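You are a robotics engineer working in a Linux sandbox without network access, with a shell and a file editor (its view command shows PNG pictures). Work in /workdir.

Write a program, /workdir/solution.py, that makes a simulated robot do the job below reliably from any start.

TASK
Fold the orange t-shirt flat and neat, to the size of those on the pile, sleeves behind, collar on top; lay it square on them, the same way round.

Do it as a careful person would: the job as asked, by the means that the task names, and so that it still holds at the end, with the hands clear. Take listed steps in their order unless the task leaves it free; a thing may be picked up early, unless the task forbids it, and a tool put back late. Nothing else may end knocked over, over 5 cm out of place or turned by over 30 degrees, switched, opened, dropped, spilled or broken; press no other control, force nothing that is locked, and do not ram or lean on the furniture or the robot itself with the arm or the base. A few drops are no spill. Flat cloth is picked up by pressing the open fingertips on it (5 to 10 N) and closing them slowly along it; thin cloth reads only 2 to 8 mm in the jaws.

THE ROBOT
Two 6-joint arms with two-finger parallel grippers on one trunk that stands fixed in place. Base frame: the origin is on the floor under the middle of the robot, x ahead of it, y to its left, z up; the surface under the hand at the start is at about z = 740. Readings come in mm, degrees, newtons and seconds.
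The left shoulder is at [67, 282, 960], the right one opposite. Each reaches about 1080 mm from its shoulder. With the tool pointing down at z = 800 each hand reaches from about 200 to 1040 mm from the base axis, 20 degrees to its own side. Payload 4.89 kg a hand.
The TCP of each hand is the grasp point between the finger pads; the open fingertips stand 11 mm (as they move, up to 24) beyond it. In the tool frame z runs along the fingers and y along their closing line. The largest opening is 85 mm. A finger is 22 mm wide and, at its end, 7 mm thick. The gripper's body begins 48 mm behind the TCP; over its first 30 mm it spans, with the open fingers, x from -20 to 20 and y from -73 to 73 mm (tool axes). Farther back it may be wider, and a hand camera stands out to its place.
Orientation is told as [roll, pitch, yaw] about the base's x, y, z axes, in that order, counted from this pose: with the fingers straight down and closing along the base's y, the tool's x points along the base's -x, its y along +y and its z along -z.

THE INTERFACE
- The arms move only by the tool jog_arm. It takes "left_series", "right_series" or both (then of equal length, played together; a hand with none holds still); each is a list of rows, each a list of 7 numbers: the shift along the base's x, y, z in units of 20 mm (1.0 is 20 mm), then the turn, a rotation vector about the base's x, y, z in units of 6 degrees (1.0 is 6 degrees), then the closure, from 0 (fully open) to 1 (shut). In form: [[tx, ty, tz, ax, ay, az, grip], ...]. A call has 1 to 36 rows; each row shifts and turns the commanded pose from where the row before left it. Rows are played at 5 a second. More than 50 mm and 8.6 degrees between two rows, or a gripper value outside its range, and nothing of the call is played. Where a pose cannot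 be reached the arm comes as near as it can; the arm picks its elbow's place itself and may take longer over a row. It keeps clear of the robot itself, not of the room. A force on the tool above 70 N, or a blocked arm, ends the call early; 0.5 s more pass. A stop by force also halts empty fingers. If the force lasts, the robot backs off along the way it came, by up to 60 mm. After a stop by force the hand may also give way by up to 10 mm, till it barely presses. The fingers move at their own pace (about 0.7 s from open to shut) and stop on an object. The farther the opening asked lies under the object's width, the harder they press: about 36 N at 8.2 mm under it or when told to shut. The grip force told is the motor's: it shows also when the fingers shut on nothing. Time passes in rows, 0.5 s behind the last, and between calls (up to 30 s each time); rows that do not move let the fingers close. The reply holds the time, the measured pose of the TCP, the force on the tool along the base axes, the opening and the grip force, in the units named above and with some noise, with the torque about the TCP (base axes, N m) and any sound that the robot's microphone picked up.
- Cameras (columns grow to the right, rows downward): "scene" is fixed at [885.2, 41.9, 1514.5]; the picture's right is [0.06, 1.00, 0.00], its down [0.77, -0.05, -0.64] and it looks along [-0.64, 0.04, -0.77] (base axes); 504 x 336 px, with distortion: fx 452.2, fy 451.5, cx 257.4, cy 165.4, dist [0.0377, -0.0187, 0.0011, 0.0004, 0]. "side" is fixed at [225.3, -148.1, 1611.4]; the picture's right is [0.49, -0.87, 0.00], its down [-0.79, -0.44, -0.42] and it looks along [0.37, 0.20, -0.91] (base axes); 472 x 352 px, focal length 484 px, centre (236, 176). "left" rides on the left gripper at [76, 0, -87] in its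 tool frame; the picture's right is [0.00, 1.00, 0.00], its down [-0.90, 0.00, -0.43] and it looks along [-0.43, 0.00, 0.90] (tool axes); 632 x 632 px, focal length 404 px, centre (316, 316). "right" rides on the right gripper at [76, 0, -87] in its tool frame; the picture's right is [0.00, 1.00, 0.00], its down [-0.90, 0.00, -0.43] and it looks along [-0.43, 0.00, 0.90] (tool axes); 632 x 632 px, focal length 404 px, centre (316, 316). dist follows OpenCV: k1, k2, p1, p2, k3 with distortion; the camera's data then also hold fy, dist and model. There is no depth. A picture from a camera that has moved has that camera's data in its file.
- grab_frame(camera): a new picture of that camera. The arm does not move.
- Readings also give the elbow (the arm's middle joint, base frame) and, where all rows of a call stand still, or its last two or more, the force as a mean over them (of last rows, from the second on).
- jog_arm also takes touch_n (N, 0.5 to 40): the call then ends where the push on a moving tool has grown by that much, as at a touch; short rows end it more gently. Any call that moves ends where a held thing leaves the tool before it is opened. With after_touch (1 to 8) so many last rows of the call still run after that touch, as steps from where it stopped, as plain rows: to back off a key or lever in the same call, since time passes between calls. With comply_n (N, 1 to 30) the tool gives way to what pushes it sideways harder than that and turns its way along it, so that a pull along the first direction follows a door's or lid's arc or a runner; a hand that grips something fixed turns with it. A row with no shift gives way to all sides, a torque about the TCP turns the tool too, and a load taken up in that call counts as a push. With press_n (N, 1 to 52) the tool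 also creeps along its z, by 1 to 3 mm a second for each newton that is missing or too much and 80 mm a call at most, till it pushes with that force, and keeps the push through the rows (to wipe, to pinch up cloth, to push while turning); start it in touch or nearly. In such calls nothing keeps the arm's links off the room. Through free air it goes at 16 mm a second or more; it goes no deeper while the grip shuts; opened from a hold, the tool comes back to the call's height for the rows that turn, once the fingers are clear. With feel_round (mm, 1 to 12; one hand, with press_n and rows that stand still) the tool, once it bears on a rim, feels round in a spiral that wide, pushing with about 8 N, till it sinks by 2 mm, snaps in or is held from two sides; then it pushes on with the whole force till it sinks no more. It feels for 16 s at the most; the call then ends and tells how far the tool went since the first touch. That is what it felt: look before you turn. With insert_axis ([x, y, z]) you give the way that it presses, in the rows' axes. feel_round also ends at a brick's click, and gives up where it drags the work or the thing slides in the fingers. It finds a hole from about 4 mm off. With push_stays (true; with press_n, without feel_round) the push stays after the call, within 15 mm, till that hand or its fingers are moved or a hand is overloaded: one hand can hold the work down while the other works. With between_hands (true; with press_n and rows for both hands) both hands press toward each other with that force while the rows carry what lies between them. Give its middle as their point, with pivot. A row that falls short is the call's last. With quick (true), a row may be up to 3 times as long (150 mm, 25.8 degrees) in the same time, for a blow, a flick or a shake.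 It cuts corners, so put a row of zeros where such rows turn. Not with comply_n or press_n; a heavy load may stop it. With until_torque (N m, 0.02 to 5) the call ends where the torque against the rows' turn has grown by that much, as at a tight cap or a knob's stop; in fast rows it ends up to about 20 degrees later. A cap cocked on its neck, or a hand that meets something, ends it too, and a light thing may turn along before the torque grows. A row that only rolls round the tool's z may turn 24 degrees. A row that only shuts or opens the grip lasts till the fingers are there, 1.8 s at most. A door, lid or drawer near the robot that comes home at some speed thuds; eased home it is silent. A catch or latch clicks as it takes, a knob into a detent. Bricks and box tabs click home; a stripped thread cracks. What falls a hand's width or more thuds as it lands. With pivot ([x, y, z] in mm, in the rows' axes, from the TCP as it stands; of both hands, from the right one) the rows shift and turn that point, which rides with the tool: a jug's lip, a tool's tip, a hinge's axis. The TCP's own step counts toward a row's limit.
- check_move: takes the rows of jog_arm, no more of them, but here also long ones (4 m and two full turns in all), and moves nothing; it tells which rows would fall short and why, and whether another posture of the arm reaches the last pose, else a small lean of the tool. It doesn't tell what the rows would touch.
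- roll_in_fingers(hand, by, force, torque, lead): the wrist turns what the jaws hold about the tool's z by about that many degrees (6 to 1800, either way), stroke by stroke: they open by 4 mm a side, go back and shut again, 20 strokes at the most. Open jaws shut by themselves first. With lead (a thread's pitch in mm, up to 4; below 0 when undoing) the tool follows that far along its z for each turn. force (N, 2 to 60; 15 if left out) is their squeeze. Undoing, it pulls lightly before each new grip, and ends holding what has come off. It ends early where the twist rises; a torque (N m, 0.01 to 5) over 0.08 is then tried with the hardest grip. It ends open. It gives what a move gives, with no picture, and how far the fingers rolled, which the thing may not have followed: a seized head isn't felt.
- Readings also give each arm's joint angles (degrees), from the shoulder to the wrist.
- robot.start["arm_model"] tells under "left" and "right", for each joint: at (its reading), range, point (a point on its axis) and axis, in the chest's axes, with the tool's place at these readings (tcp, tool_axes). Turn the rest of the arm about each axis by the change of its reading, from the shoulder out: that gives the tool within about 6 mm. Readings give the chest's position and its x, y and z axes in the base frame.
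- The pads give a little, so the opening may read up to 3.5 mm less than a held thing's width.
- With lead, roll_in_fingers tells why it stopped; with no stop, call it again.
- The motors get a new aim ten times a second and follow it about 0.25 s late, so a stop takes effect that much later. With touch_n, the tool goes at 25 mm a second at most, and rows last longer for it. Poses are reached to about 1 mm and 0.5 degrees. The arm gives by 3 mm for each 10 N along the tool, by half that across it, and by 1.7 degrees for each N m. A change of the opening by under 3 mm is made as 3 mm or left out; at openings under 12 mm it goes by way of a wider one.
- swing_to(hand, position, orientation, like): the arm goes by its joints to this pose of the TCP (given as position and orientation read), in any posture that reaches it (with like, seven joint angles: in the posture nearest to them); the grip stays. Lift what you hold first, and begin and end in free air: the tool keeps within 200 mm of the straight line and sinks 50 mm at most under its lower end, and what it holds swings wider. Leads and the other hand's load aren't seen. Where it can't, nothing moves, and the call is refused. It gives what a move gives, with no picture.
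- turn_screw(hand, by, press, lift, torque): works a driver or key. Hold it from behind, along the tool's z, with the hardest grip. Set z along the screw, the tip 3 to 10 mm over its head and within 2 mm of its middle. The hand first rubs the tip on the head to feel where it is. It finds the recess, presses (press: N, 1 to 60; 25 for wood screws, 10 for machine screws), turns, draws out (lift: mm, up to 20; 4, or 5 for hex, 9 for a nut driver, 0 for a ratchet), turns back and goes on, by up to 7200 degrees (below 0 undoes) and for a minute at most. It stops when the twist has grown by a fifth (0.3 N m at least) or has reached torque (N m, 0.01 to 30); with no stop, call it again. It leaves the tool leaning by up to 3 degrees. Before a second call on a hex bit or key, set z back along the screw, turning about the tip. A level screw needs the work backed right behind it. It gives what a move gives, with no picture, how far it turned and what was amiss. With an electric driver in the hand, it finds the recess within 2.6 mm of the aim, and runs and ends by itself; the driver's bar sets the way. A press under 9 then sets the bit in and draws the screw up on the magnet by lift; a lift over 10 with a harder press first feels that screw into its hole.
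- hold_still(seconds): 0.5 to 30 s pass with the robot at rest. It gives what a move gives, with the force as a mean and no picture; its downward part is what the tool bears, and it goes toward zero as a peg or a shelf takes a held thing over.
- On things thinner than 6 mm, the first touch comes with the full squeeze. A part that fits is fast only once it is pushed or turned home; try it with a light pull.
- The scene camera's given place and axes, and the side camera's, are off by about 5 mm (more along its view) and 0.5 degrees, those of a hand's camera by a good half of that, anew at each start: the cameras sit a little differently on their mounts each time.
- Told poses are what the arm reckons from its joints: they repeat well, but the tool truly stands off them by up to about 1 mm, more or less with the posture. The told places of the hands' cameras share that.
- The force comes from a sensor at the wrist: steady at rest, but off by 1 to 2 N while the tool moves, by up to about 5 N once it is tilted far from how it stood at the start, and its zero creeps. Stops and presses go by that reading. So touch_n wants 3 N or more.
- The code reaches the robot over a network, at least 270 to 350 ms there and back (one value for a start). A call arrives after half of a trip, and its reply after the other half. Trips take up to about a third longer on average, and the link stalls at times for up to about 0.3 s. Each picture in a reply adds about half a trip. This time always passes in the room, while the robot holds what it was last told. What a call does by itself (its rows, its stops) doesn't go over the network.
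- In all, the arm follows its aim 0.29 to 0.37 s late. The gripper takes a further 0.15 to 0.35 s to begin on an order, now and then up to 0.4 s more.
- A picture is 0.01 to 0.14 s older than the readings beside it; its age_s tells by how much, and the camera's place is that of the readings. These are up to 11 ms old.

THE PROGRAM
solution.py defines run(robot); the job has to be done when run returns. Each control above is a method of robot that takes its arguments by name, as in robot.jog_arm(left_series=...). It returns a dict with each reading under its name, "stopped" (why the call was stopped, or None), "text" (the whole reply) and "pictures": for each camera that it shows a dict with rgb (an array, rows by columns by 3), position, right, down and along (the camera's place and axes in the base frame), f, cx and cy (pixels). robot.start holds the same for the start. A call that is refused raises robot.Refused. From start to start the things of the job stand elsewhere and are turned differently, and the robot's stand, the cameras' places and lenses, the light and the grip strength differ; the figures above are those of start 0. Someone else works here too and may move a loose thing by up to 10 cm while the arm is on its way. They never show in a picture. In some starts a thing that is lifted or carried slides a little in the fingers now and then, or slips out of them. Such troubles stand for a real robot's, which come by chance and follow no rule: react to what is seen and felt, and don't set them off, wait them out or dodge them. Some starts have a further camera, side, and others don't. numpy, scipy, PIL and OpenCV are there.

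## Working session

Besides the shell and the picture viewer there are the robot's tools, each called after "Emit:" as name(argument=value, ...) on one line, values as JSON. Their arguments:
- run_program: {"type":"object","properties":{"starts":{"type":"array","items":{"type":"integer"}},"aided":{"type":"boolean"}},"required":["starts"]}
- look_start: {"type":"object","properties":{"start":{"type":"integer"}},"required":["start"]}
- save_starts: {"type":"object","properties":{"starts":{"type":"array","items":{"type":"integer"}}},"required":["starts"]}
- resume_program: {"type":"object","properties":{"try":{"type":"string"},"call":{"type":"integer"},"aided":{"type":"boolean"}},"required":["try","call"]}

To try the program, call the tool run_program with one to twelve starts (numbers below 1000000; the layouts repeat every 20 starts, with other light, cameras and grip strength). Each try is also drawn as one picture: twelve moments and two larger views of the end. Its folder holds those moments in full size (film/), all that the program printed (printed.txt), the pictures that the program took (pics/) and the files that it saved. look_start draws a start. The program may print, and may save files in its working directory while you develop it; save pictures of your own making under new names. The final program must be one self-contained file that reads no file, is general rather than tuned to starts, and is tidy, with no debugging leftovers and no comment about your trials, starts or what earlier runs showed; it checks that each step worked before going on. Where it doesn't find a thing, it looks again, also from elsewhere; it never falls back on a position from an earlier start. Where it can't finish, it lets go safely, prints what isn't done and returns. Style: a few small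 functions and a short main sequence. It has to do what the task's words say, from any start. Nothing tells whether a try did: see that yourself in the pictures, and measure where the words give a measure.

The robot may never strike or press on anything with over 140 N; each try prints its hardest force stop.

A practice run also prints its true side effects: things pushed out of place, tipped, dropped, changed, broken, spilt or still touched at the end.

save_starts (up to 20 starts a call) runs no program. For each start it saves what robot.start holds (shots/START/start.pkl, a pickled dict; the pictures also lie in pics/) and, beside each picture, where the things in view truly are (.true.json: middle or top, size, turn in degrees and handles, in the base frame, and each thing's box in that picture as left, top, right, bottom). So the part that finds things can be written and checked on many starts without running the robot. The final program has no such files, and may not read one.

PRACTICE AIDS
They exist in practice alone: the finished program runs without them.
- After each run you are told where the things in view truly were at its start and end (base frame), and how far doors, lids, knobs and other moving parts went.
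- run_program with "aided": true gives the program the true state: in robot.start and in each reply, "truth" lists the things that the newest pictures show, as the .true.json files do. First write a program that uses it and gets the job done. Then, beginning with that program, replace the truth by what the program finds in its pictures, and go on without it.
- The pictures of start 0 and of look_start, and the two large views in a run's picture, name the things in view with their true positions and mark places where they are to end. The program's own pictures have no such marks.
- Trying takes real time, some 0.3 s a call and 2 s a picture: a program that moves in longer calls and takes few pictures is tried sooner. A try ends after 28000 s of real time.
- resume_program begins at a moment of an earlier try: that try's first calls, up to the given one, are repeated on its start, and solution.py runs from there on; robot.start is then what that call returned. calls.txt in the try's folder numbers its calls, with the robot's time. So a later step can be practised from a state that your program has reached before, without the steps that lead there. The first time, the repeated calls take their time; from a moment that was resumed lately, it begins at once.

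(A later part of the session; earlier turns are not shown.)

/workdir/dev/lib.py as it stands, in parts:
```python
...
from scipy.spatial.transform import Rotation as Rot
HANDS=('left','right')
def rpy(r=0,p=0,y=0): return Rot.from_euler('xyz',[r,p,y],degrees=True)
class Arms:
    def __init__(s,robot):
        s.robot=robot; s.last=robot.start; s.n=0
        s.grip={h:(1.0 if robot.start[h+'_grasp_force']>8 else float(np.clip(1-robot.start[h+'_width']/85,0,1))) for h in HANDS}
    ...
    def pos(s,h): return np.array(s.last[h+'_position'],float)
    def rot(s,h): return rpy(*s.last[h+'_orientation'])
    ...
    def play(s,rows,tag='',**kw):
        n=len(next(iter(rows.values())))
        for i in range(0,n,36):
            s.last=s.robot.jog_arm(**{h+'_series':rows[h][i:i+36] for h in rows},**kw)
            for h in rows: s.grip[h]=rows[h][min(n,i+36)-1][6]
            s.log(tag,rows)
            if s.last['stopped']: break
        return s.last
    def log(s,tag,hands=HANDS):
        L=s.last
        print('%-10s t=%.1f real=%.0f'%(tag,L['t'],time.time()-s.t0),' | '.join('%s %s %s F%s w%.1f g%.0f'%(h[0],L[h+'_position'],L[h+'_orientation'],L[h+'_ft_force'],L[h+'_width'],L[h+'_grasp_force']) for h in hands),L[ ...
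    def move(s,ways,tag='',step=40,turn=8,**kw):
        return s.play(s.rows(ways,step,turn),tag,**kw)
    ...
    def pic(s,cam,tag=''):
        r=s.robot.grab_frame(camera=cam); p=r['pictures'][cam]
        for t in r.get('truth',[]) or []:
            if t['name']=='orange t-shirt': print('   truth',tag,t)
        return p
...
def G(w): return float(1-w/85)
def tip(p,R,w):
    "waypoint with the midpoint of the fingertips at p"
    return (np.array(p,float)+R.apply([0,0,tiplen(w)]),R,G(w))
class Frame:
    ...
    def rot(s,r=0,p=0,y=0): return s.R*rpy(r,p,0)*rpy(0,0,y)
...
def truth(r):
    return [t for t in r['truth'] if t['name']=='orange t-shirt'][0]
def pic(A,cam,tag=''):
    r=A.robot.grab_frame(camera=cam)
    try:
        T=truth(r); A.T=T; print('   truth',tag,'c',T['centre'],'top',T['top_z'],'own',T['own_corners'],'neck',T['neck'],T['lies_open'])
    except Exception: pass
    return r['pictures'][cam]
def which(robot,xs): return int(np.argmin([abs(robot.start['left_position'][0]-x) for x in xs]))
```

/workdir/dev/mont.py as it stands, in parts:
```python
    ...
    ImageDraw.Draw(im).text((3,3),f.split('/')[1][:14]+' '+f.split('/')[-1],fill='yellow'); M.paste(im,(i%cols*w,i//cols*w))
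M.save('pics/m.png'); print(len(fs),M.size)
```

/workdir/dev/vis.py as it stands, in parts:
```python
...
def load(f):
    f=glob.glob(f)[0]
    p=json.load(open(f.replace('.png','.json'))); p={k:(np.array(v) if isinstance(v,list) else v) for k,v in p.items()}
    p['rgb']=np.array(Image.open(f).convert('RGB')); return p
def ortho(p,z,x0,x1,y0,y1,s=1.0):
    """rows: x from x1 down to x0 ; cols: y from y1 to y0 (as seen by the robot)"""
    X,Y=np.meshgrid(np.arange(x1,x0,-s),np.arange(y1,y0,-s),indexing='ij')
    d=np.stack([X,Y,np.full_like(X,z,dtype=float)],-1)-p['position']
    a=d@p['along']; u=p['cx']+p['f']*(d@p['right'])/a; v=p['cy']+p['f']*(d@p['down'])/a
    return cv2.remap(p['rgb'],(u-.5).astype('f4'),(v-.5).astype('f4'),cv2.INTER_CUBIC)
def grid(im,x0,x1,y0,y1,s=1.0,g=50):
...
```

```bash
cd /workdir; for d in runs/00[4-7]*; do echo $d; cut -c1-260 $d/printed.txt | uniq; done
```

```text
runs/004_start0
variant 0
above      t=4.5 real=4 r [286.0, -142.1, 772.4] [-0.1, 0.1, 3.0] F[0.1, -0.1, 0.2] w38.0 g0 | l [635.1, -222.9, 771.5] [0.0, 0.0, 3.0] F[-0.2, 0.2, -0.1] w38.0 g0  
pinch      t=18.1 real=92 l [636.1, -223.2, 766.7] [0.0, -0.1, 3.0] F[-1.0, 0.4, 5.9] w2.4 g11 | r [285.6, -142.4, 766.5] [0.5, -0.1, 2.9] F[0.1, 1.0, 6.2] w3.6 g36  
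   truth  c [515.0, 24.0, 742.0] top 753.0 own [[266.0, -146.0, 743.0], [247.0, 193.0, 742.0], [629.0, 304.0, 742.0], [654.0, -222.0, 747.0]] neck [738.0, 34.0, 742.0] 1.0
arc        t=22.9 real=131 r [281.1, -58.7, 776.8] [-0.6, 0.0, 2.9] F[0.1, 0.0, 0.9] w3.6 g36 | l [621.0, 58.5, 774.5] [0.0, 0.0, 3.0] F[0.1, -0.3, 0.4] w2.4 g11  
   truth  c [513.0, 55.0, 745.0] top 785.0 own [[261.0, -63.0, 753.0], [247.0, 193.0, 742.0], [629.0, 304.0, 742.0], [638.0, 59.0, 755.0]] neck [737.0, 33.0, 742.0] 0.8
   truth  c [513.0, 54.0, 745.0] top 785.0 own [[261.0, -63.0, 753.0], [247.0, 193.0, 742.0], [629.0, 304.0, 742.0], [638.0, 59.0, 755.0]] neck [737.0, 33.0, 742.0] 0.8
release    t=27.0 real=152 r [277.2, 0.7, 812.6] [-0.1, 0.0, 3.3] F[0.2, -0.1, 0.1] w23.6 g0 | l [618.0, 117.9, 813.7] [0.0, -0.1, 3.0] F[0.2, 0.3, -0.3] w24.4 g0  
up         t=29.2 real=153 r [276.8, 0.8, 873.4] [0.2, 0.0, 2.8] F[0.0, -0.2, 0.3] w85.2 g0 | l [617.9, 117.7, 873.7] [0.0, 0.3, 3.0] F[-0.1, 0.1, -0.3] w85.2 g0  
   truth  c [512.0, 56.0, 744.0] top 760.0 own [[259.0, -31.0, 757.0], [247.0, 193.0, 742.0], [629.0, 304.0, 742.0], [632.0, 88.0, 751.0]] neck [737.0, 34.0, 742.0] 0.8
look       t=34.6 real=156 l [449.9, 330.4, 1050.2] [-0.2, 19.7, -0.2] F[0.5, -0.2, 0.5] w85.2 g0 | r [600.7, 0.5, 1168.7] [0.0, 19.8, 0.0] F[-0.1, 0.9, 0.5] w85.2 g0  
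   truth  c [512.0, 56.0, 744.0] top 760.0 own [[259.0, -31.0, 757.0], [247.0, 193.0, 742.0], [629.0, 304.0, 742.0], [632.0, 88.0, 751.0]] neck [737.0, 34.0, 742.0] 0.8
above      t=39.2 real=159 l [268.2, 181.9, 771.2] [0.1, 0.1, 2.8] F[0.0, 0.1, 0.6] w38.4 g0 | r [609.2, 298.0, 772.0] [-0.2, 0.5, 3.1] F[0.0, 0.6, 0.6] w38.4 g0  
pinch      t=47.9 real=197 l [268.8, 181.5, 766.5] [0.1, 0.1, 2.9] F[1.2, -0.1, 6.0] w5.6 g4 | r [609.2, 297.8, 766.9] [-0.2, 0.5, 3.0] F[0.0, -0.6, 5.9] w2.8 g36  
   truth  c [511.0, 71.0, 744.0] top 760.0 own [[259.0, -17.0, 757.0], [248.0, 187.0, 744.0], [626.0, 299.0, 754.0], [629.0, 106.0, 751.0]] neck [735.0, 51.0, 742.0] 0.78
arc        t=52.8 real=229 l [272.3, 98.5, 776.3] [0.1, 0.2, 2.9] F[0.1, -0.2, 0.3] w3.6 g36 | r [622.7, 17.5, 774.3] [0.2, -0.1, 3.0] F[-0.5, 0.5, 2.0] w2.8 g35  
   truth  c [512.0, 40.0, 746.0] top 769.0 own [[259.0, -17.0, 757.0], [254.0, 105.0, 755.0], [639.0, 19.0, 762.0], [628.0, 105.0, 751.0]] neck [735.0, 51.0, 742.0] 0.55
release    t=57.1 real=246 l [276.4, 39.0, 813.5] [0.1, -0.1, 3.3] F[-0.1, 0.1, 0.2] w24.4 g0 | r [627.1, -42.3, 813.5] [-0.1, 0.0, 3.1] F[0.0, 0.4, 0.1] w23.6 g0  
up         t=59.3 real=247 l [276.2, 38.7, 873.5] [-0.3, -0.2, 3.0] F[0.2, -0.2, 0.0] w85.2 g0 | r [627.2, -42.4, 873.3] [-0.1, -0.1, 3.1] F[0.3, 0.2, -0.2] w85.2 g0  
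   truth  c [512.0, 37.0, 746.0] top 760.0 own [[259.0, -18.0, 758.0], [253.0, 68.0, 758.0], [636.0, -22.0, 752.0], [629.0, 101.0, 751.0]] neck [735.0, 47.0, 742.0] 0.54
look       t=64.0 real=250 l [450.5, 330.1, 1049.9] [0.2, 20.2, -0.1] F[0.0, -0.5, 0.7] w85.2 g0 | r [600.2, -0.2, 1170.2] [0.2, 19.7, -0.2] F[-0.4, 0.9, 1.0] w85.2 g0  
   truth  c [512.0, 37.0, 746.0] top 760.0 own [[259.0, -18.0, 758.0], [253.0, 68.0, 758.0], [636.0, -22.0, 752.0], [629.0, 101.0, 751.0]] neck [735.0, 47.0, 742.0] 0.54
runs/004_start2
variant 1
above      t=4.6 real=3 r [285.6, -143.1, 772.1] [-0.2, 0.0, 2.9] F[0.0, -0.2, 0.5] w38.0 g0 | l [636.0, -224.2, 772.7] [0.2, -0.1, 3.0] F[0.2, 0.7, 0.3] w38.4 g0  
pinch      t=12.9 real=48 l [636.2, -223.5, 765.6] [-0.3, -0.1, 3.1] F[-0.5, 0.9, 5.6] w2.3 g12 | r [286.0, -142.7, 766.4] [0.1, 0.0, 2.9] F[-0.9, -0.3, 6.0] w4.0 g19  
   truth  c [515.0, 24.0, 742.0] top 753.0 own [[265.0, -146.0, 742.0], [246.0, 193.0, 742.0], [628.0, 304.0, 742.0], [653.0, -224.0, 749.0]] neck [738.0, 35.0, 742.0] 1.0
arc        t=17.4 real=94 r [279.9, -41.1, 766.3] [-49.8, 0.1, 3.0] F[-0.7, -2.1, -0.3] w3.6 g18 | l [619.7, 76.4, 765.9] [-49.8, -0.2, 2.9] F[0.7, -0.7, 1.7] w2.3 g12  
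   truth  c [512.0, 53.0, 744.0] top 764.0 own [[260.0, -63.0, 753.0], [246.0, 194.0, 742.0], [628.0, 304.0, 742.0], [637.0, 64.0, 755.0]] neck [737.0, 34.0, 742.0] 0.81
   truth  c [512.0, 53.0, 744.0] top 764.0 own [[259.0, -63.0, 753.0], [246.0, 194.0, 742.0], [628.0, 304.0, 742.0], [637.0, 64.0, 755.0]] neck [737.0, 34.0, 742.0] 0.81
release    t=21.1 real=125 r [276.6, 19.8, 819.7] [-50.3, -0.1, 3.0] F[-0.5, -1.9, -0.7] w24.4 g0 | l [617.5, 135.7, 819.5] [-49.8, 0.1, 3.1] F[1.4, 0.1, 0.8] w24.4 g0  
up         t=23.5 real=126 r [276.8, 19.9, 880.6] [0.2, 0.0, 3.1] F[-0.3, -0.1, 0.1] w85.3 g0 | l [617.7, 135.4, 879.6] [-0.4, 0.0, 3.0] F[0.2, 0.0, 0.3] w85.3 g0  
   truth  c [512.0, 54.0, 744.0] top 763.0 own [[260.0, -47.0, 758.0], [246.0, 194.0, 742.0], [628.0, 304.0, 742.0], [626.0, 77.0, 755.0]] neck [737.0, 34.0, 742.0] 0.81
look       t=28.4 real=130 l [449.5, 330.7, 1050.5] [0.4, 20.0, 0.1] F[0.5, 0.9, -0.4] w85.3 g0 | r [599.4, -0.1, 1169.5] [-0.1, 19.9, 0.0] F[-0.2, -0.3, -0.7] w85.3 g0  
   truth  c [512.0, 54.0, 744.0] top 763.0 own [[260.0, -47.0, 758.0], [246.0, 194.0, 742.0], [628.0, 304.0, 742.0], [626.0, 77.0, 755.0]] neck [737.0, 34.0, 742.0] 0.81
above      t=32.9 real=133 l [267.8, 181.4, 770.8] [-0.1, 0.2, 2.9] F[0.2, 0.8, 0.5] w37.6 g0 | r [609.5, 299.1, 771.6] [0.0, 0.1, 3.0] F[-0.3, 0.2, -0.2] w38.0 g0  
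pinch      t=42.8 real=177 l [268.4, 180.6, 766.2] [-0.2, 0.0, 2.9] F[0.4, 0.4, 3.1] w4.0 g21 | r [610.1, 298.4, 766.0] [0.0, -0.1, 2.9] F[-0.8, 0.9, 6.1] w2.1 g28  
   truth  c [509.0, 70.0, 744.0] top 762.0 own [[257.0, -31.0, 757.0], [248.0, 186.0, 742.0], [626.0, 300.0, 747.0], [623.0, 94.0, 755.0]] neck [734.0, 50.0, 742.0] 0.79
   truth  c [509.0, 70.0, 744.0] top 762.0 own [[257.0, -31.0, 757.0], [249.0, 186.0, 743.0], [626.0, 300.0, 747.0], [623.0, 94.0, 755.0]] neck [734.0, 50.0, 742.0] 0.79
arc        t=47.4 real=204 l [273.4, 80.0, 767.2] [50.0, 0.0, 2.9] F[-0.9, 0.5, 0.5] w4.0 g19 | r [623.8, -0.7, 766.2] [49.8, 0.1, 3.3] F[1.2, 1.8, 0.6] w2.1 g29  
   truth  c [510.0, 40.0, 746.0] top 767.0 own [[257.0, -31.0, 757.0], [252.0, 100.0, 756.0], [640.0, 14.0, 755.0], [624.0, 93.0, 752.0]] neck [734.0, 50.0, 742.0] 0.57
release    t=51.2 real=220 l [276.7, 20.3, 819.8] [49.9, 0.0, 2.9] F[-0.1, 0.8, 0.2] w23.9 g0 | r [627.4, -60.6, 819.1] [50.1, -0.1, 2.7] F[1.0, 1.1, -0.4] w23.9 g0  
up         t=53.5 real=221 l [277.3, 20.4, 880.4] [0.3, 0.0, 2.8] F[0.4, 0.2, -0.4] w85.3 g0 | r [627.9, -61.3, 879.7] [0.2, 0.2, 2.8] F[0.2, 0.3, -0.3] w85.3 g0  
   truth  c [510.0, 39.0, 746.0] top 767.0 own [[257.0, -31.0, 757.0], [253.0, 76.0, 758.0], [631.0, 2.0, 758.0], [624.0, 93.0, 752.0]] neck [734.0, 50.0, 742.0] 0.57
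look       t=58.8 real=224 l [449.2, 329.6, 1049.7] [0.1, 20.1, 0.3] F[0.1, 0.2, -0.7] w85.3 g0 | r [599.2, 0.7, 1169.6] [0.1, 19.9, 0.5] F[-0.4, -0.4, -0.2] w85.3 g0  
   truth  c [510.0, 39.0, 746.0] top 767.0 own [[257.0, -31.0, 757.0], [253.0, 76.0, 758.0], [631.0, 2.0, 758.0], [624.0, 93.0, 752.0]] neck [734.0, 50.0, 742.0] 0.57
runs/004_start3
variant 2
above      t=4.3 real=3 r [285.6, -149.1, 771.8] [0.0, 0.0, 3.2] F[-0.3, 0.0, 0.1] w26.4 g0 | l [636.2, -230.2, 772.5] [0.3, 0.0, 2.9] F[0.0, 0.0, 0.2] w26.1 g0  
pinch      t=8.7 real=24 l [636.8, -230.3, 766.1] [0.2, -0.1, 2.9] F[0.5, 1.4, 5.9] w1.7 g19 | r [285.8, -147.9, 765.7] [0.3, 0.1, 3.2] F[-0.6, -0.1, 5.2] w0.0 g17  
   truth  c [513.0, 28.0, 742.0] top 746.0 own [[265.0, -162.0, 742.0], [244.0, 196.0, 742.0], [625.0, 309.0, 742.0], [655.0, -234.0, 741.0]] neck [736.0, 40.0, 742.0] 1.0
   truth  c [513.0, 28.0, 742.0] top 746.0 own [[265.0, -162.0, 741.0], [244.0, 196.0, 742.0], [625.0, 309.0, 742.0], [655.0, -234.0, 741.0]] neck [736.0, 40.0, 742.0] 1.0
arc        t=13.1 real=71 r [279.9, -41.6, 775.5] [-0.1, -0.3, 2.7] F[-0.2, 0.2, -0.1] w0.0 g17 | l [620.8, 76.5, 775.2] [-0.1, 0.2, 2.9] F[-0.4, -0.8, 0.5] w1.7 g19  
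   truth  c [511.0, 56.0, 744.0] top 766.0 own [[259.0, -92.0, 746.0], [244.0, 196.0, 742.0], [625.0, 309.0, 742.0], [635.0, 76.0, 750.0]] neck [736.0, 40.0, 742.0] 0.83
   truth  c [511.0, 56.0, 744.0] top 766.0 own [[260.0, -92.0, 746.0], [244.0, 196.0, 742.0], [625.0, 309.0, 742.0], [635.0, 75.0, 750.0]] neck [736.0, 40.0, 742.0] 0.83
release    t=16.8 real=107 r [276.9, 18.9, 813.9] [-0.1, 0.2, 3.1] F[-0.2, 0.4, -0.5] w24.1 g0 | l [616.3, 136.0, 813.2] [0.1, -0.1, 3.4] F[0.1, 0.4, -0.2] w23.5 g0  
up         t=18.9 real=108 r [277.1, 19.0, 873.8] [0.1, 0.0, 3.1] F[-0.3, 0.1, -0.4] w85.3 g0 | l [616.1, 135.7, 873.0] [-0.3, 0.1, 2.9] F[0.2, -0.1, -0.1] w85.3 g0  
   truth  c [511.0, 56.0, 744.0] top 769.0 own [[259.0, -92.0, 746.0], [244.0, 196.0, 742.0], [625.0, 309.0, 742.0], [632.0, 73.0, 754.0]] neck [736.0, 40.0, 742.0] 0.83
look       t=24.0 real=112 l [451.0, 330.7, 1050.1] [-0.2, 19.9, -0.1] F[-0.2, 0.7, 0.5] w85.3 g0 | r [600.3, 0.2, 1169.7] [-0.1, 20.1, -0.1] F[-1.6, 0.2, -0.1] w85.3 g0  
   truth  c [511.0, 56.0, 744.0] top 769.0 own [[259.0, -92.0, 746.0], [244.0, 196.0, 742.0], [625.0, 309.0, 742.0], [632.0, 73.0, 754.0]] neck [736.0, 40.0, 742.0] 0.83
above      t=28.4 real=117 l [267.9, 194.3, 773.1] [0.3, 0.2, 2.8] F[0.3, 0.2, 0.4] w26.4 g0 | r [607.5, 310.9, 773.0] [-0.3, -0.1, 2.7] F[0.0, -0.3, -0.1] w26.1 g0  
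pinch      t=32.4 real=136 l [267.7, 193.8, 765.8] [0.1, 0.1, 2.9] F[0.1, 0.0, 6.8] w0.0 g17 | r [608.5, 311.0, 765.3] [0.0, 0.0, 2.7] F[-1.0, -1.1, 7.4] w1.7 g21  
   truth  c [509.0, 67.0, 744.0] top 768.0 own [[257.0, -80.0, 746.0], [246.0, 205.0, 743.0], [625.0, 316.0, 741.0], [627.0, 85.0, 754.0]] neck [734.0, 51.0, 742.0] 0.83
arc        t=36.8 real=166 l [273.6, 86.2, 775.9] [0.2, 0.1, 2.8] F[0.2, 0.2, 1.3] w0.0 g17 | r [623.4, 5.3, 774.8] [0.0, 0.0, 3.2] F[-0.5, 0.0, -0.1] w1.7 g21  
   truth  c [510.0, 39.0, 746.0] top 768.0 own [[257.0, -79.0, 746.0], [245.0, 131.0, 749.0], [638.0, 9.0, 749.0], [627.0, 85.0, 751.0]] neck [734.0, 51.0, 742.0] 0.61
   truth  c [510.0, 39.0, 746.0] top 768.0 own [[257.0, -79.0, 746.0], [245.0, 131.0, 749.0], [638.0, 9.0, 750.0], [627.0, 85.0, 751.0]] neck [734.0, 51.0, 742.0] 0.61
release    t=40.6 real=198 l [276.3, 27.2, 813.9] [-0.2, -0.2, 3.4] F[0.3, 0.0, 0.3] w24.1 g0 | r [627.5, -54.7, 813.5] [0.1, 0.0, 3.2] F[-0.6, 0.1, -0.3] w23.5 g0  
up         t=42.7 real=199 l [276.0, 26.2, 873.6] [0.2, 0.2, 3.0] F[0.4, 0.4, -0.5] w85.3 g0 | r [627.0, -54.5, 873.4] [-0.1, -0.3, 2.7] F[-0.3, -0.2, -0.8] w84.7 g0  
   truth  c [509.0, 39.0, 746.0] top 771.0 own [[257.0, -79.0, 746.0], [244.0, 132.0, 750.0], [634.0, 6.0, 753.0], [626.0, 85.0, 751.0]] neck [733.0, 51.0, 742.0] 0.61
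look       t=47.1 real=202 l [450.7, 330.6, 1050.7] [0.0, 19.9, -0.3] F[0.3, 0.7, 0.2] w85.3 g0 | r [600.8, -0.0, 1170.4] [0.0, 20.0, 0.2] F[-0.8, -0.2, 0.5] w84.7 g0  
   truth  c [509.0, 39.0, 746.0] top 771.0 own [[257.0, -79.0, 746.0], [244.0, 132.0, 750.0], [634.0, 6.0, 753.0], [626.0, 85.0, 751.0]] neck [733.0, 51.0, 742.0] 0.61
runs/004_start4
variant 3
above      t=4.4 real=3 r [285.2, -149.4, 771.8] [-0.1, 0.1, 2.8] F[-0.2, 0.0, 0.0] w26.0 g0 | l [636.6, -229.5, 773.0] [0.1, 0.1, 2.7] F[-0.1, 0.1, 1.3] w26.0 g0  
pinch      t=13.1 real=57 l [636.7, -230.2, 766.3] [0.1, -0.3, 2.6] F[-0.5, 8.0, 0.9] w1.6 g37 | r [285.1, -148.4, 766.1] [-0.1, 0.0, 2.9] F[0.3, -0.1, 8.0] w0.0 g32  
   truth  c [515.0, 29.0, 742.0] top 746.0 own [[266.0, -165.0, 742.0], [247.0, 199.0, 742.0], [629.0, 310.0, 742.0], [655.0, -232.0, 742.0]] neck [738.0, 40.0, 742.0] 1.0
   truth  c [515.0, 29.0, 742.0] top 746.0 own [[265.0, -164.0, 741.0], [247.0, 198.0, 742.0], [629.0, 310.0, 742.0], [655.0, -232.0, 742.0]] neck [738.0, 40.0, 742.0] 1.0
arc        t=18.2 real=135 r [278.7, -23.3, 766.0] [-49.9, -0.1, 2.9] F[-2.0, -1.8, -0.2] w0.0 g30 | l [618.3, 94.4, 767.0] [-50.4, 0.5, 3.0] F[1.9, 8.4, -5.8] w1.6 g37  
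   truth  c [512.0, 55.0, 744.0] top 763.0 own [[260.0, -99.0, 747.0], [246.0, 198.0, 742.0], [629.0, 310.0, 742.0], [625.0, 71.0, 756.0]] neck [738.0, 40.0, 742.0] 0.84
   truth  c [512.0, 55.0, 744.0] top 763.0 own [[260.0, -99.0, 747.0], [246.0, 198.0, 742.0], [629.0, 310.0, 742.0], [625.0, 71.0, 755.0]] neck [738.0, 40.0, 742.0] 0.84
release    t=21.8 real=163 r [275.6, 36.8, 819.9] [-50.1, -0.1, 3.0] F[-1.7, -2.3, -1.6] w24.1 g0 | l [617.4, 154.8, 819.4] [-49.7, 0.0, 3.0] F[-0.2, 4.2, -3.1] w24.4 g0  
up         t=24.1 real=164 r [276.2, 36.9, 880.6] [0.1, 0.2, 3.3] F[0.2, 0.9, -1.1] w85.2 g0 | l [616.9, 154.7, 879.3] [0.0, -0.2, 3.0] F[0.6, 0.2, -0.1] w84.8 g0  
   truth  c [512.0, 55.0, 744.0] top 762.0 own [[260.0, -99.0, 747.0], [246.0, 198.0, 742.0], [629.0, 310.0, 742.0], [619.0, 76.0, 756.0]] neck [738.0, 40.0, 742.0] 0.84
look       t=28.9 real=167 l [449.5, 329.9, 1050.0] [0.0, 19.8, 0.0] F[0.5, -0.4, 1.5] w84.8 g0 | r [599.5, -0.4, 1170.2] [0.1, 19.6, 0.0] F[0.2, -0.2, -0.1] w85.2 g0  
   truth  c [512.0, 55.0, 744.0] top 762.0 own [[260.0, -99.0, 747.0], [246.0, 198.0, 742.0], [629.0, 310.0, 742.0], [619.0, 76.0, 756.0]] neck [738.0, 40.0, 742.0] 0.84
above      t=33.3 real=171 l [268.2, 194.6, 772.4] [0.1, 0.6, 2.9] F[0.7, 0.2, 0.8] w26.0 g0 | r [608.7, 311.0, 772.1] [-0.2, 0.3, 2.7] F[-0.2, 0.1, -0.9] w26.4 g0  
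pinch      t=37.4 real=189 l [268.7, 193.9, 765.9] [0.0, 0.4, 2.9] F[0.6, 0.1, 5.7] w0.0 g30 | r [609.7, 311.7, 766.2] [-0.3, 0.3, 2.7] F[-1.1, -1.0, 8.8] w1.6 g38  
   truth  c [512.0, 66.0, 744.0] top 762.0 own [[260.0, -87.0, 747.0], [247.0, 203.0, 745.0], [629.0, 316.0, 741.0], [617.0, 88.0, 755.0]] neck [737.0, 53.0, 742.0] 0.84
arc        t=42.5 real=215 l [273.8, 69.0, 767.2] [49.8, 0.1, 2.9] F[0.9, -2.3, 3.9] w0.0 g30 | r [624.2, -13.6, 765.1] [50.1, -0.1, 3.2] F[-0.4, 1.4, 2.4] w1.6 g38  
   truth  c [513.0, 38.0, 746.0] top 767.0 own [[260.0, -87.0, 748.0], [281.0, 183.0, 760.0], [642.0, 10.0, 751.0], [618.0, 86.0, 753.0]] neck [736.0, 52.0, 742.0] 0.62
   truth  c [513.0, 38.0, 746.0] top 767.0 own [[260.0, -87.0, 748.0], [281.0, 183.0, 760.0], [642.0, 11.0, 751.0], [618.0, 86.0, 753.0]] neck [736.0, 52.0, 742.0] 0.62
release    t=46.2 real=230 l [277.4, 7.7, 819.2] [50.2, -0.1, 2.9] F[0.0, -2.9, 3.7] w24.1 g0 | r [628.8, -72.6, 819.7] [50.0, 0.0, 2.7] F[0.3, 1.3, 0.5] w24.4 g0  
up         t=49.4 real=231 l [277.9, 7.6, 879.8] [0.0, 0.3, 2.9] F[0.8, -0.1, 0.1] w84.8 g0 | r [628.9, -73.1, 879.2] [0.1, 0.4, 3.1] F[0.5, -0.3, -0.7] w85.2 g0  
   truth  c [512.0, 38.0, 746.0] top 768.0 own [[260.0, -87.0, 748.0], [281.0, 185.0, 758.0], [633.0, 2.0, 759.0], [618.0, 85.0, 753.0]] neck [736.0, 52.0, 742.0] 0.62
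look       t=54.5 real=234 l [449.6, 330.4, 1050.4] [0.0, 19.7, 0.1] F[0.9, 0.7, 0.8] w84.8 g0 | r [599.2, 1.4, 1171.0] [0.1, 19.9, 0.1] F[0.1, -0.4, -0.2] w85.2 g0  
   truth  c [512.0, 38.0, 746.0] top 768.0 own [[260.0, -87.0, 748.0], [281.0, 185.0, 758.0], [633.0, 2.0, 759.0], [618.0, 85.0, 753.0]] neck [736.0, 52.0, 742.0] 0.62
```

```bash
cd /workdir; ls runs/004_start0/pics | grep png | tr '\n' ' '; cat > dev/omont.py <<'E'
import sys; sys.path.insert(0,'dev')
from vis import *
# usage: omont run cam index z x0 x1 y0 y1 scale cols
run,cam,idx=sys.argv[1],sys.argv[2],[int(i) for i in sys.argv[3].split(',')]; z,*B=map(float,sys.argv[4:9]); s=float(sys.argv[9]); cols=int(sys.argv[10])
ims=[]
for d in sorted(glob.glob(f'runs/{run}*')):
    fs=[f for f in sorted(glob.glob(f'{d}/pics/*_{cam}.png')) if '/000_' not in f]
    for i in idx:
        try: f=fs[i]
        except IndexError: continue
        im=grid(ortho(load(f),z,*B,s),*B,s); cv2.putText(im,d[5:]+' '+f.split('/')[-1],(30,im.shape[0]-6),0,.45,(255,255,0)); ims.append(im)
while len(ims)%cols: ims.append(ims[0]*0)
Image.fromarray(np.vstack([np.hstack(ims[i:i+cols]) for i in range(0,len(ims),cols)])).save('pics/m.png')
E
python3 dev/omont.py 004 right -1 745 220 780 -120 220 .8 4
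```

```text
000_left.png 000_right.png 000_scene.png 000_side.png 004_left.png 005_right.png 007_left.png 009_right.png 013_left.png 014_right.png 017_right.png 021_left.png 022_right.png 024_left.png 026_right.png 030_left.png 031_right.png 033_right.png 
```

View /workdir/pics/m.png

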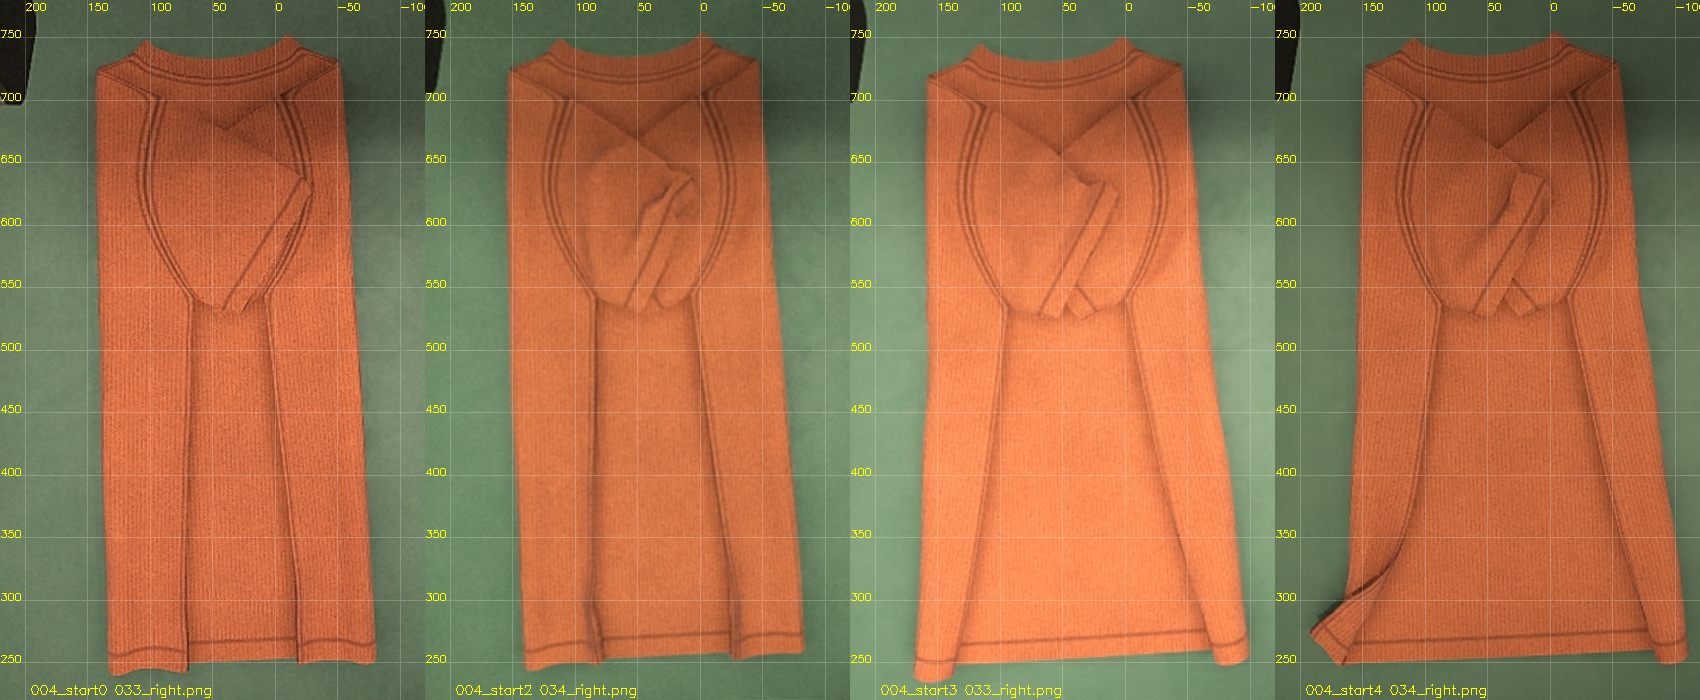

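```bash
cd /workdir; python3 - <<'E'
s=open('dev/lib.py').read()
s=s.replace("HANDS=('left','right')","""HANDS=('left','right')
def print(*a):
    with open('log.txt','a') as f: f.write(' '.join(map(str,a))+'\\n')
def I(v): return '('+' '.join('%.0f'%x for x in v)+')'""")
s=s.replace("""(h[0],L[h+'_position'],L[h+'_orientation'],L[h+'_ft_force'],""","""(h[0],I(L[h+'_position']),I(L[h+'_orientation']),I(L[h+'_ft_force']),""")
s=s.replace("L['stopped'] or ''","(L['stopped'] or '')[:90]")
s=s.replace("""'c',T['centre'],'top',T['top_z'],'own',T['own_corners'],'neck',T['neck'],T['lies_open'])""","""'c',I(T['centre']),'top',T['top_z'],'own',*map(I,T['own_corners']),'neck',I(T['neck']),T['lies_open'])""")
open('dev/lib.py','w').write(s)
E
cat > dev/sides.py <<'E'
def pinch(A,w0,hands=HANDS,force=6,n=4):
    A.play({h:[[0]*6+[G(w0)]]*2+[[0]*6+[G(x)] for x in np.linspace(w0,0,n+1)[1:]]+[[0]*6+[1]] for h in hands},'pinch',press_n=force)
def side(A,F,s,bite=33,w0=38):
    near,far=('right','left') if s<0 else ('left','right')
    E={near:(22,182,105),far:(368,281,115)}
    R=F.rot()
    mid={h:E[h][1]-bite+w0/2 for h in E}
    A.move({h:[tip(F(E[h][0],90 if h=='left' else -90,150),R,w0),tip(F(E[h][0],s*mid[h],60),R,w0),tip(F(E[h][0],s*mid[h],7),R,w0)] for h in E},'above')
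    pinch(A,w0)
    F=Frame(F(0,s*(w0/2-2),0),F.yaw)
    ways={h:[] for h in E}; rel={}
    for h in E:
        W=E[h][2]; L=E[h][1]-bite-W
        for t in np.radians(np.arange(15,181,15)):
            k=t/np.pi
            ways[h].append(tip(F(E[h][0],s*(W+(L-8*k)*np.cos(t)),3+0.85*L*np.sin(t)+11*k),R,0))
        v=W-(L-8); wo=24; z=10 if h==near or s<0 else 13
        rel[h]=[tip(F(E[h][0],s*v,14),R,wo)]*2+[tip(F(E[h][0],s*(v-50),z),R,wo),tip(F(E[h][0],s*(v-60),z+40),R,wo)]
    A.move(ways,'arc')
    A.move(rel,'release',step=20)
    A.move({h:[(A.pos(h)+[0,0,60],F.rot(),0),tip(F(E[h][0],150 if h=='left' else -150,150),R,85)] for h in E},'up')
    return F
def look(A,x=600):
    A.move({'left':[([A.pos('left')[0],250,1000],None,0),([450,330,1050],rpy(0,20,0),0)],'right':[([A.pos('right')[0],-100,1000],None,0),([x,0,1170],rpy(0,20,0),0)]},'look')
    pic(A,'right')
def strip(A):
    T=truth(A.robot.start)
    c=np.array(T['own_corners']); v=c[1]-c[0]
    F=Frame((c[0]+c[1])/2,np.degrees(np.arctan2(-v[0],v[1])))
    F=side(A,F,-1)
    F=side(A,F,1)
    look(A)
    return Frame(F(-3,-2,0),F.yaw)
def pics(A,*cams):
    for c in cams: pic(A,c)
E
cat > dev/e3.py <<'E'
def cross(A,F,d,height,tilt):
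    "d=+1: hem to collar, d=-1: collar to hem"
    w0=48; Y={'left':-90,'right':90}; V={'left':78,'right':-78}
    g=40 if d>0 else 440
    mid=g-d*w0/2
    A.move({h:[tip(F(mid,V[h]*2,150),F.rot(0,0,Y[h]),w0),tip(F(mid,V[h],60),F.rot(0,0,Y[h]),w0),tip(F(mid,V[h],12),F.rot(0,0,Y[h]),w0)] for h in HANDS},'above')
    pinch(A,w0,n=5)
    pics(A,'left','right')
    F=Frame(F(-d*(w0/2-3),0,0),F.yaw)
    U=238; L=abs(g-U)
    def arc(angs): return {h:[tip(F(U-d*L*np.cos(t),V[h],5+height*L*np.sin(t)+20*t/np.pi),F.rot(0,d*tilt*t/np.pi,Y[h]),0) for t in np.radians(angs)] for h in HANDS}
    A.move(arc(np.arange(10,121,10)),'arc1')
    pics(A,'left','right','scene')
    A.move(arc(np.arange(130,181,10)),'arc2')
    pics(A,'left','right')
    e=U+d*L; wo=26; z=20+(wo/2+7)*np.sin(np.radians(tilt))
    A.move({h:[tip(F(e,V[h],max(25,z)),F.rot(0,d*tilt,Y[h]),wo)]*2+[tip(F(e+d*50,V[h],z),F.rot(0,d*tilt,Y[h]),wo),tip(F(e+d*55,V[h],z+50),F.rot(0,d*tilt,Y[h]),wo)] for h in HANDS},'release',step=20)
    A.move({h:[tip(F(e,V[h]*2,120),F.rot(0,0,Y[h]),85)] for h in HANDS},'up')
    pics(A,'left','right')
    return Frame(F(U+d*120,0,0),F.yaw)
def spin(A,P,force):
    A.move({'right':[tip(P(0,0,150),P.rot(0,0,-90),85),tip(P(0,0,30),P.rot(0,0,-90),85)]},'above')
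    A.play({'right':[[0]*7]*2+[[0,0,0,0,0,1.25,0]]*12},'spin',press_n=force)
    pics(A,'right')
    A.play({'right':[[0,0,0,0,0,1.25,0]]*12},'spin',press_n=force)
    A.move({'right':[(A.pos('right')+[0,0,100],None,None)]},'up')
def run(robot):
    A=Arms(robot)
    k=which(robot,[598.9,604.8,687.6,671.1,610.9,616.9,517.9,695.4])
    d,height,tilt,force=[(-1,.8,0,4),(-1,.45,0,2),(-1,.3,20,7),(-1,.6,20,4),(1,.7,0,4),(1,.5,40,2),(1,.4,0,7),(1,.8,25,4)][k]
    print('variant',k)
    F=strip(A)
    P=cross(A,F,d,height,tilt)
    look(A)
    spin(A,P,force)
    look(A)
E
cat dev/lib.py dev/sides.py dev/e3.py > solution.py
```

```text
(no output)
```

Emit:
run_program(starts=[0,2,3,4,6,7,8,9], aided=true)

```text
start 0: the program ran to its end; ended at 110 s after 36 calls; force stops 0; side effects: none; picture: runs/005_start0/film.png
truly, at the start (base frame, mm): orange t-shirt middle [514.0, 40.0, 742.0], its own corners (two of the hem, then the upper outer ends) [[264.0, -155.0, 742.0], [245.0, 209.0, 743.0], [626.0, 321.0, 743.0], [655.0, -227.0, 743.0]], the middle of its top edge [738.0, 52.0, 742.0], 100% lying open; folded orange t-shirt middle [380.0, 397.0, 771.0], turned -89.0 degrees; player knob middle [590.0, -305.0, 748.0], turned -90.0 degrees; folded orange t-shirt middle [388.0, 401.0, 750.0], turned -92.0 degrees; player knob middle [660.0, -300.0, 748.0], turned -90.0 degrees; motor pulley middle [570.0, -365.0, 748.0], turned -90.0 degrees; idler wheel middle [565.0, -427.0, 746.0], turned -90.0 degrees; small platter middle [705.0, -435.0, 746.0], turned -80.0 degrees; single adapter middle [560.0, -500.0, 746.0], turned -90.0 degrees
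truly, at the end (base frame, mm): orange t-shirt middle [396.0, 32.0, 752.0], its own corners (two of the hem, then the upper outer ends) [[484.0, -37.0, 756.0], [409.0, -83.0, 756.0], [378.0, -35.0, 748.0], [455.0, 44.0, 749.0]], the middle of its top edge [458.0, -61.0, 748.0], 28% lying open; folded orange t-shirt middle [380.0, 397.0, 771.0], turned -89.0 degrees; folded orange t-shirt middle [388.0, 401.0, 750.0], turned -92.0 degrees

start 2: the program ran to its end; ended at 104 s after 36 calls; force stops 0; side effects: none; picture: runs/005_start2/film.png
truly, at the start (base frame, mm): orange t-shirt middle [514.0, 40.0, 742.0], its own corners (two of the hem, then the upper outer ends) [[264.0, -155.0, 742.0], [245.0, 209.0, 743.0], [626.0, 321.0, 743.0], [655.0, -227.0, 743.0]], the middle of its top edge [738.0, 52.0, 742.0], 100% lying open; player knob middle [590.0, -305.0, 748.0], turned -90.0 degrees; player knob middle [660.0, -300.0, 748.0], turned -90.0 degrees; motor pulley middle [570.0, -365.0, 748.0], turned -90.0 degrees; folded orange t-shirt middle [428.0, 422.0, 771.0], turned -87.0 degrees; idler wheel middle [565.0, -427.0, 746.0], turned -90.0 degrees; folded orange t-shirt middle [438.0, 428.0, 750.0], turned -90.0 degrees; small platter middle [705.0, -435.0, 746.0], turned -80.0 degrees; single adapter middle [560.0, -500.0, 746.0], turned -90.0 degrees
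truly, at the end (base frame, mm): orange t-shirt middle [380.0, 9.0, 752.0], its own corners (two of the hem, then the upper outer ends) [[318.0, -95.0, 750.0], [272.0, -34.0, 755.0], [388.0, -35.0, 745.0], [334.0, 28.0, 757.0]], the middle of its top edge [285.0, -59.0, 748.0], 28% lying open; folded orange t-shirt middle [428.0, 422.0, 771.0], turned -87.0 degrees; folded orange t-shirt middle [438.0, 428.0, 750.0], turned -90.0 degrees

start 3: the program ran to its end; ended at 99 s after 36 calls; force stops 0; side effects: none; picture: runs/005_start3/film.png
truly, at the start (base frame, mm): orange t-shirt middle [514.0, 40.0, 742.0], its own corners (two of the hem, then the upper outer ends) [[264.0, -155.0, 742.0], [245.0, 209.0, 743.0], [626.0, 321.0, 743.0], [655.0, -227.0, 743.0]], the middle of its top edge [738.0, 52.0, 742.0], 100% lying open; player knob middle [590.0, -305.0, 748.0], turned -90.0 degrees; player knob middle [660.0, -300.0, 748.0], turned -90.0 degrees; motor pulley middle [570.0, -365.0, 748.0], turned -90.0 degrees; idler wheel middle [565.0, -427.0, 746.0], turned -90.0 degrees; small platter middle [705.0, -435.0, 746.0], turned -80.0 degrees; folded orange t-shirt middle [395.0, 400.0, 771.0], turned -88.0 degrees; folded orange t-shirt middle [403.0, 405.0, 750.0], turned -91.0 degrees; single adapter middle [560.0, -500.0, 746.0], turned -90.0 degrees
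truly, at the end (base frame, mm): orange t-shirt middle [396.0, 28.0, 751.0], its own corners (two of the hem, then the upper outer ends) [[525.0, -10.0, 756.0], [472.0, -75.0, 752.0], [437.0, 51.0, 745.0], [385.0, -21.0, 762.0]], the middle of its top edge [483.0, -26.0, 746.0], 30% lying open; folded orange t-shirt middle [395.0, 400.0, 771.0], turned -88.0 degrees; folded orange t-shirt middle [403.0, 405.0, 750.0], turned -91.0 degrees

start 4: the program ran to its end; ended at 89 s after 36 calls; force stops 0; side effects: none; picture: runs/005_start4/film.png
truly, at the start (base frame, mm): orange t-shirt middle [514.0, 41.0, 742.0], its own corners (two of the hem, then the upper outer ends) [[264.0, -155.0, 742.0], [245.0, 209.0, 743.0], [626.0, 322.0, 743.0], [655.0, -227.0, 743.0]], the middle of its top edge [738.0, 52.0, 742.0], 100% lying open; player knob middle [590.0, -305.0, 748.0], turned -90.0 degrees; player knob middle [660.0, -300.0, 748.0], turned -90.0 degrees; motor pulley middle [570.0, -365.0, 748.0], turned -90.0 degrees; folded orange t-shirt middle [390.0, 402.0, 771.0], turned -78.0 degrees; folded orange t-shirt middle [401.0, 414.0, 750.0], turned -81.0 degrees; idler wheel middle [565.0, -427.0, 746.0], turned -90.0 degrees; small platter middle [705.0, -435.0, 746.0], turned -80.0 degrees; single adapter middle [560.0, -500.0, 746.0], turned -90.0 degrees
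truly, at the end (base frame, mm): orange t-shirt middle [389.0, 34.0, 752.0], its own corners (two of the hem, then the upper outer ends) [[492.0, -40.0, 755.0], [431.0, -77.0, 755.0], [424.0, 35.0, 745.0], [362.0, -13.0, 755.0]], the middle of its top edge [456.0, -55.0, 746.0], 28% lying open; folded orange t-shirt middle [390.0, 402.0, 771.0], turned -78.0 degrees; folded orange t-shirt middle [401.0, 414.0, 750.0], turned -81.0 degrees

start 6: the program ran to its end; ended at 93 s after 36 calls; force stops 0; side effects: none; picture: runs/005_start6/film.png
truly, at the start (base frame, mm): orange t-shirt middle [514.0, 40.0, 742.0], its own corners (two of the hem, then the upper outer ends) [[264.0, -155.0, 742.0], [245.0, 209.0, 743.0], [626.0, 321.0, 743.0], [655.0, -227.0, 743.0]], the middle of its top edge [738.0, 52.0, 742.0], 100% lying open; player knob middle [590.0, -305.0, 748.0], turned -90.0 degrees; player knob middle [660.0, -300.0, 748.0], turned -90.0 degrees; motor pulley middle [570.0, -365.0, 748.0], turned -90.0 degrees; folded orange t-shirt middle [362.0, 366.0, 771.0], turned -85.0 degrees; folded orange t-shirt middle [374.0, 374.0, 750.0], turned -88.0 degrees; idler wheel middle [565.0, -427.0, 746.0], turned -90.0 degrees; small platter middle [705.0, -435.0, 746.0], turned -80.0 degrees; single adapter middle [560.0, -500.0, 746.0], turned -90.0 degrees
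truly, at the end (base frame, mm): orange t-shirt middle [587.0, 41.0, 750.0], its own corners (two of the hem, then the upper outer ends) [[553.0, 157.0, 747.0], [493.0, 102.0, 750.0], [602.0, 99.0, 749.0], [535.0, 30.0, 747.0]], the middle of its top edge [506.0, 144.0, 742.0], 30% lying open; folded orange t-shirt middle [362.0, 366.0, 771.0], turned -85.0 degrees; folded orange t-shirt middle [374.0, 374.0, 750.0], turned -88.0 degrees

start 7: the program ran to its end; ended at 91 s after 36 calls; force stops 0; side effects: none; picture: runs/005_start7/film.png
truly, at the start (base frame, mm): orange t-shirt middle [514.0, 40.0, 742.0], its own corners (two of the hem, then the upper outer ends) [[264.0, -155.0, 742.0], [245.0, 209.0, 743.0], [626.0, 321.0, 743.0], [655.0, -227.0, 743.0]], the middle of its top edge [738.0, 52.0, 742.0], 100% lying open; folded orange t-shirt middle [400.0, 406.0, 771.0], turned -85.0 degrees; player knob middle [590.0, -305.0, 748.0], turned -90.0 degrees; player knob middle [660.0, -300.0, 748.0], turned -90.0 degrees; folded orange t-shirt middle [412.0, 414.0, 750.0], turned -88.0 degrees; motor pulley middle [570.0, -365.0, 748.0], turned -90.0 degrees; idler wheel middle [565.0, -427.0, 746.0], turned -90.0 degrees
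truly, at the end (base frame, mm): orange t-shirt middle [578.0, 27.0, 754.0], its own corners (two of the hem, then the upper outer ends) [[705.0, -61.0, 742.0], [590.0, 51.0, 781.0], [625.0, 7.0, 749.0], [597.0, 104.0, 747.0]], the middle of its top edge [712.0, 68.0, 742.0], 31% lying open; folded orange t-shirt middle [400.0, 406.0, 771.0], turned -85.0 degrees; folded orange t-shirt middle [412.0, 414.0, 750.0], turned -88.0 degrees

start 8: the program ran to its end; ended at 102 s after 36 calls; force stops 0; side effects: none; picture: runs/005_start8/film.png
truly, at the start (base frame, mm): orange t-shirt middle [514.0, 40.0, 742.0], its own corners (two of the hem, then the upper outer ends) [[264.0, -155.0, 742.0], [245.0, 209.0, 743.0], [626.0, 321.0, 743.0], [655.0, -227.0, 743.0]], the middle of its top edge [738.0, 52.0, 742.0], 100% lying open; player knob middle [590.0, -305.0, 748.0], turned -90.0 degrees; player knob middle [660.0, -300.0, 748.0], turned -90.0 degrees; motor pulley middle [570.0, -365.0, 748.0], turned -90.0 degrees; folded orange t-shirt middle [373.0, 404.0, 771.0], turned -87.0 degrees; folded orange t-shirt middle [383.0, 411.0, 750.0], turned -89.0 degrees; idler wheel middle [565.0, -427.0, 746.0], turned -90.0 degrees; small platter middle [705.0, -435.0, 746.0], turned -80.0 degrees; single adapter middle [560.0, -500.0, 746.0], turned -90.0 degrees
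truly, at the end (base frame, mm): orange t-shirt middle [584.0, 43.0, 750.0], its own corners (two of the hem, then the upper outer ends) [[537.0, 154.0, 746.0], [480.0, 97.0, 747.0], [597.0, 101.0, 749.0], [527.0, 23.0, 747.0]], the middle of its top edge [493.0, 137.0, 742.0], 29% lying open; folded orange t-shirt middle [373.0, 404.0, 771.0], turned -87.0 degrees; folded orange t-shirt middle [383.0, 411.0, 750.0], turned -89.0 degrees

start 9: the program ran to its end; ended at 99 s after 36 calls; force stops 0; side effects: none; picture: runs/005_start9/film.png
truly, at the start (base frame, mm): orange t-shirt middle [514.0, 40.0, 742.0], its own corners (two of the hem, then the upper outer ends) [[264.0, -155.0, 742.0], [245.0, 209.0, 743.0], [626.0, 321.0, 743.0], [655.0, -227.0, 743.0]], the middle of its top edge [738.0, 52.0, 742.0], 100% lying open; player knob middle [660.0, -300.0, 748.0], turned -90.0 degrees; player knob middle [590.0, -305.0, 748.0], turned -90.0 degrees; motor pulley middle [570.0, -365.0, 748.0], turned -90.0 degrees; small platter middle [705.0, -435.0, 746.0], turned -80.0 degrees; idler wheel middle [565.0, -427.0, 746.0], turned -90.0 degrees; folded orange t-shirt middle [364.0, 390.0, 771.0], turned -90.0 degrees; folded orange t-shirt middle [373.0, 393.0, 750.0], turned -92.0 degrees; single adapter middle [560.0, -500.0, 746.0], turned -90.0 degrees
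truly, at the end (base frame, mm): orange t-shirt middle [586.0, 39.0, 750.0], its own corners (two of the hem, then the upper outer ends) [[575.0, 161.0, 747.0], [499.0, 122.0, 749.0], [615.0, 89.0, 752.0], [528.0, 36.0, 747.0]], the middle of its top edge [531.0, 157.0, 742.0], 30% lying open; folded orange t-shirt middle [364.0, 390.0, 771.0], turned -90.0 degrees; folded orange t-shirt middle [373.0, 393.0, 750.0], turned -92.0 degrees
```

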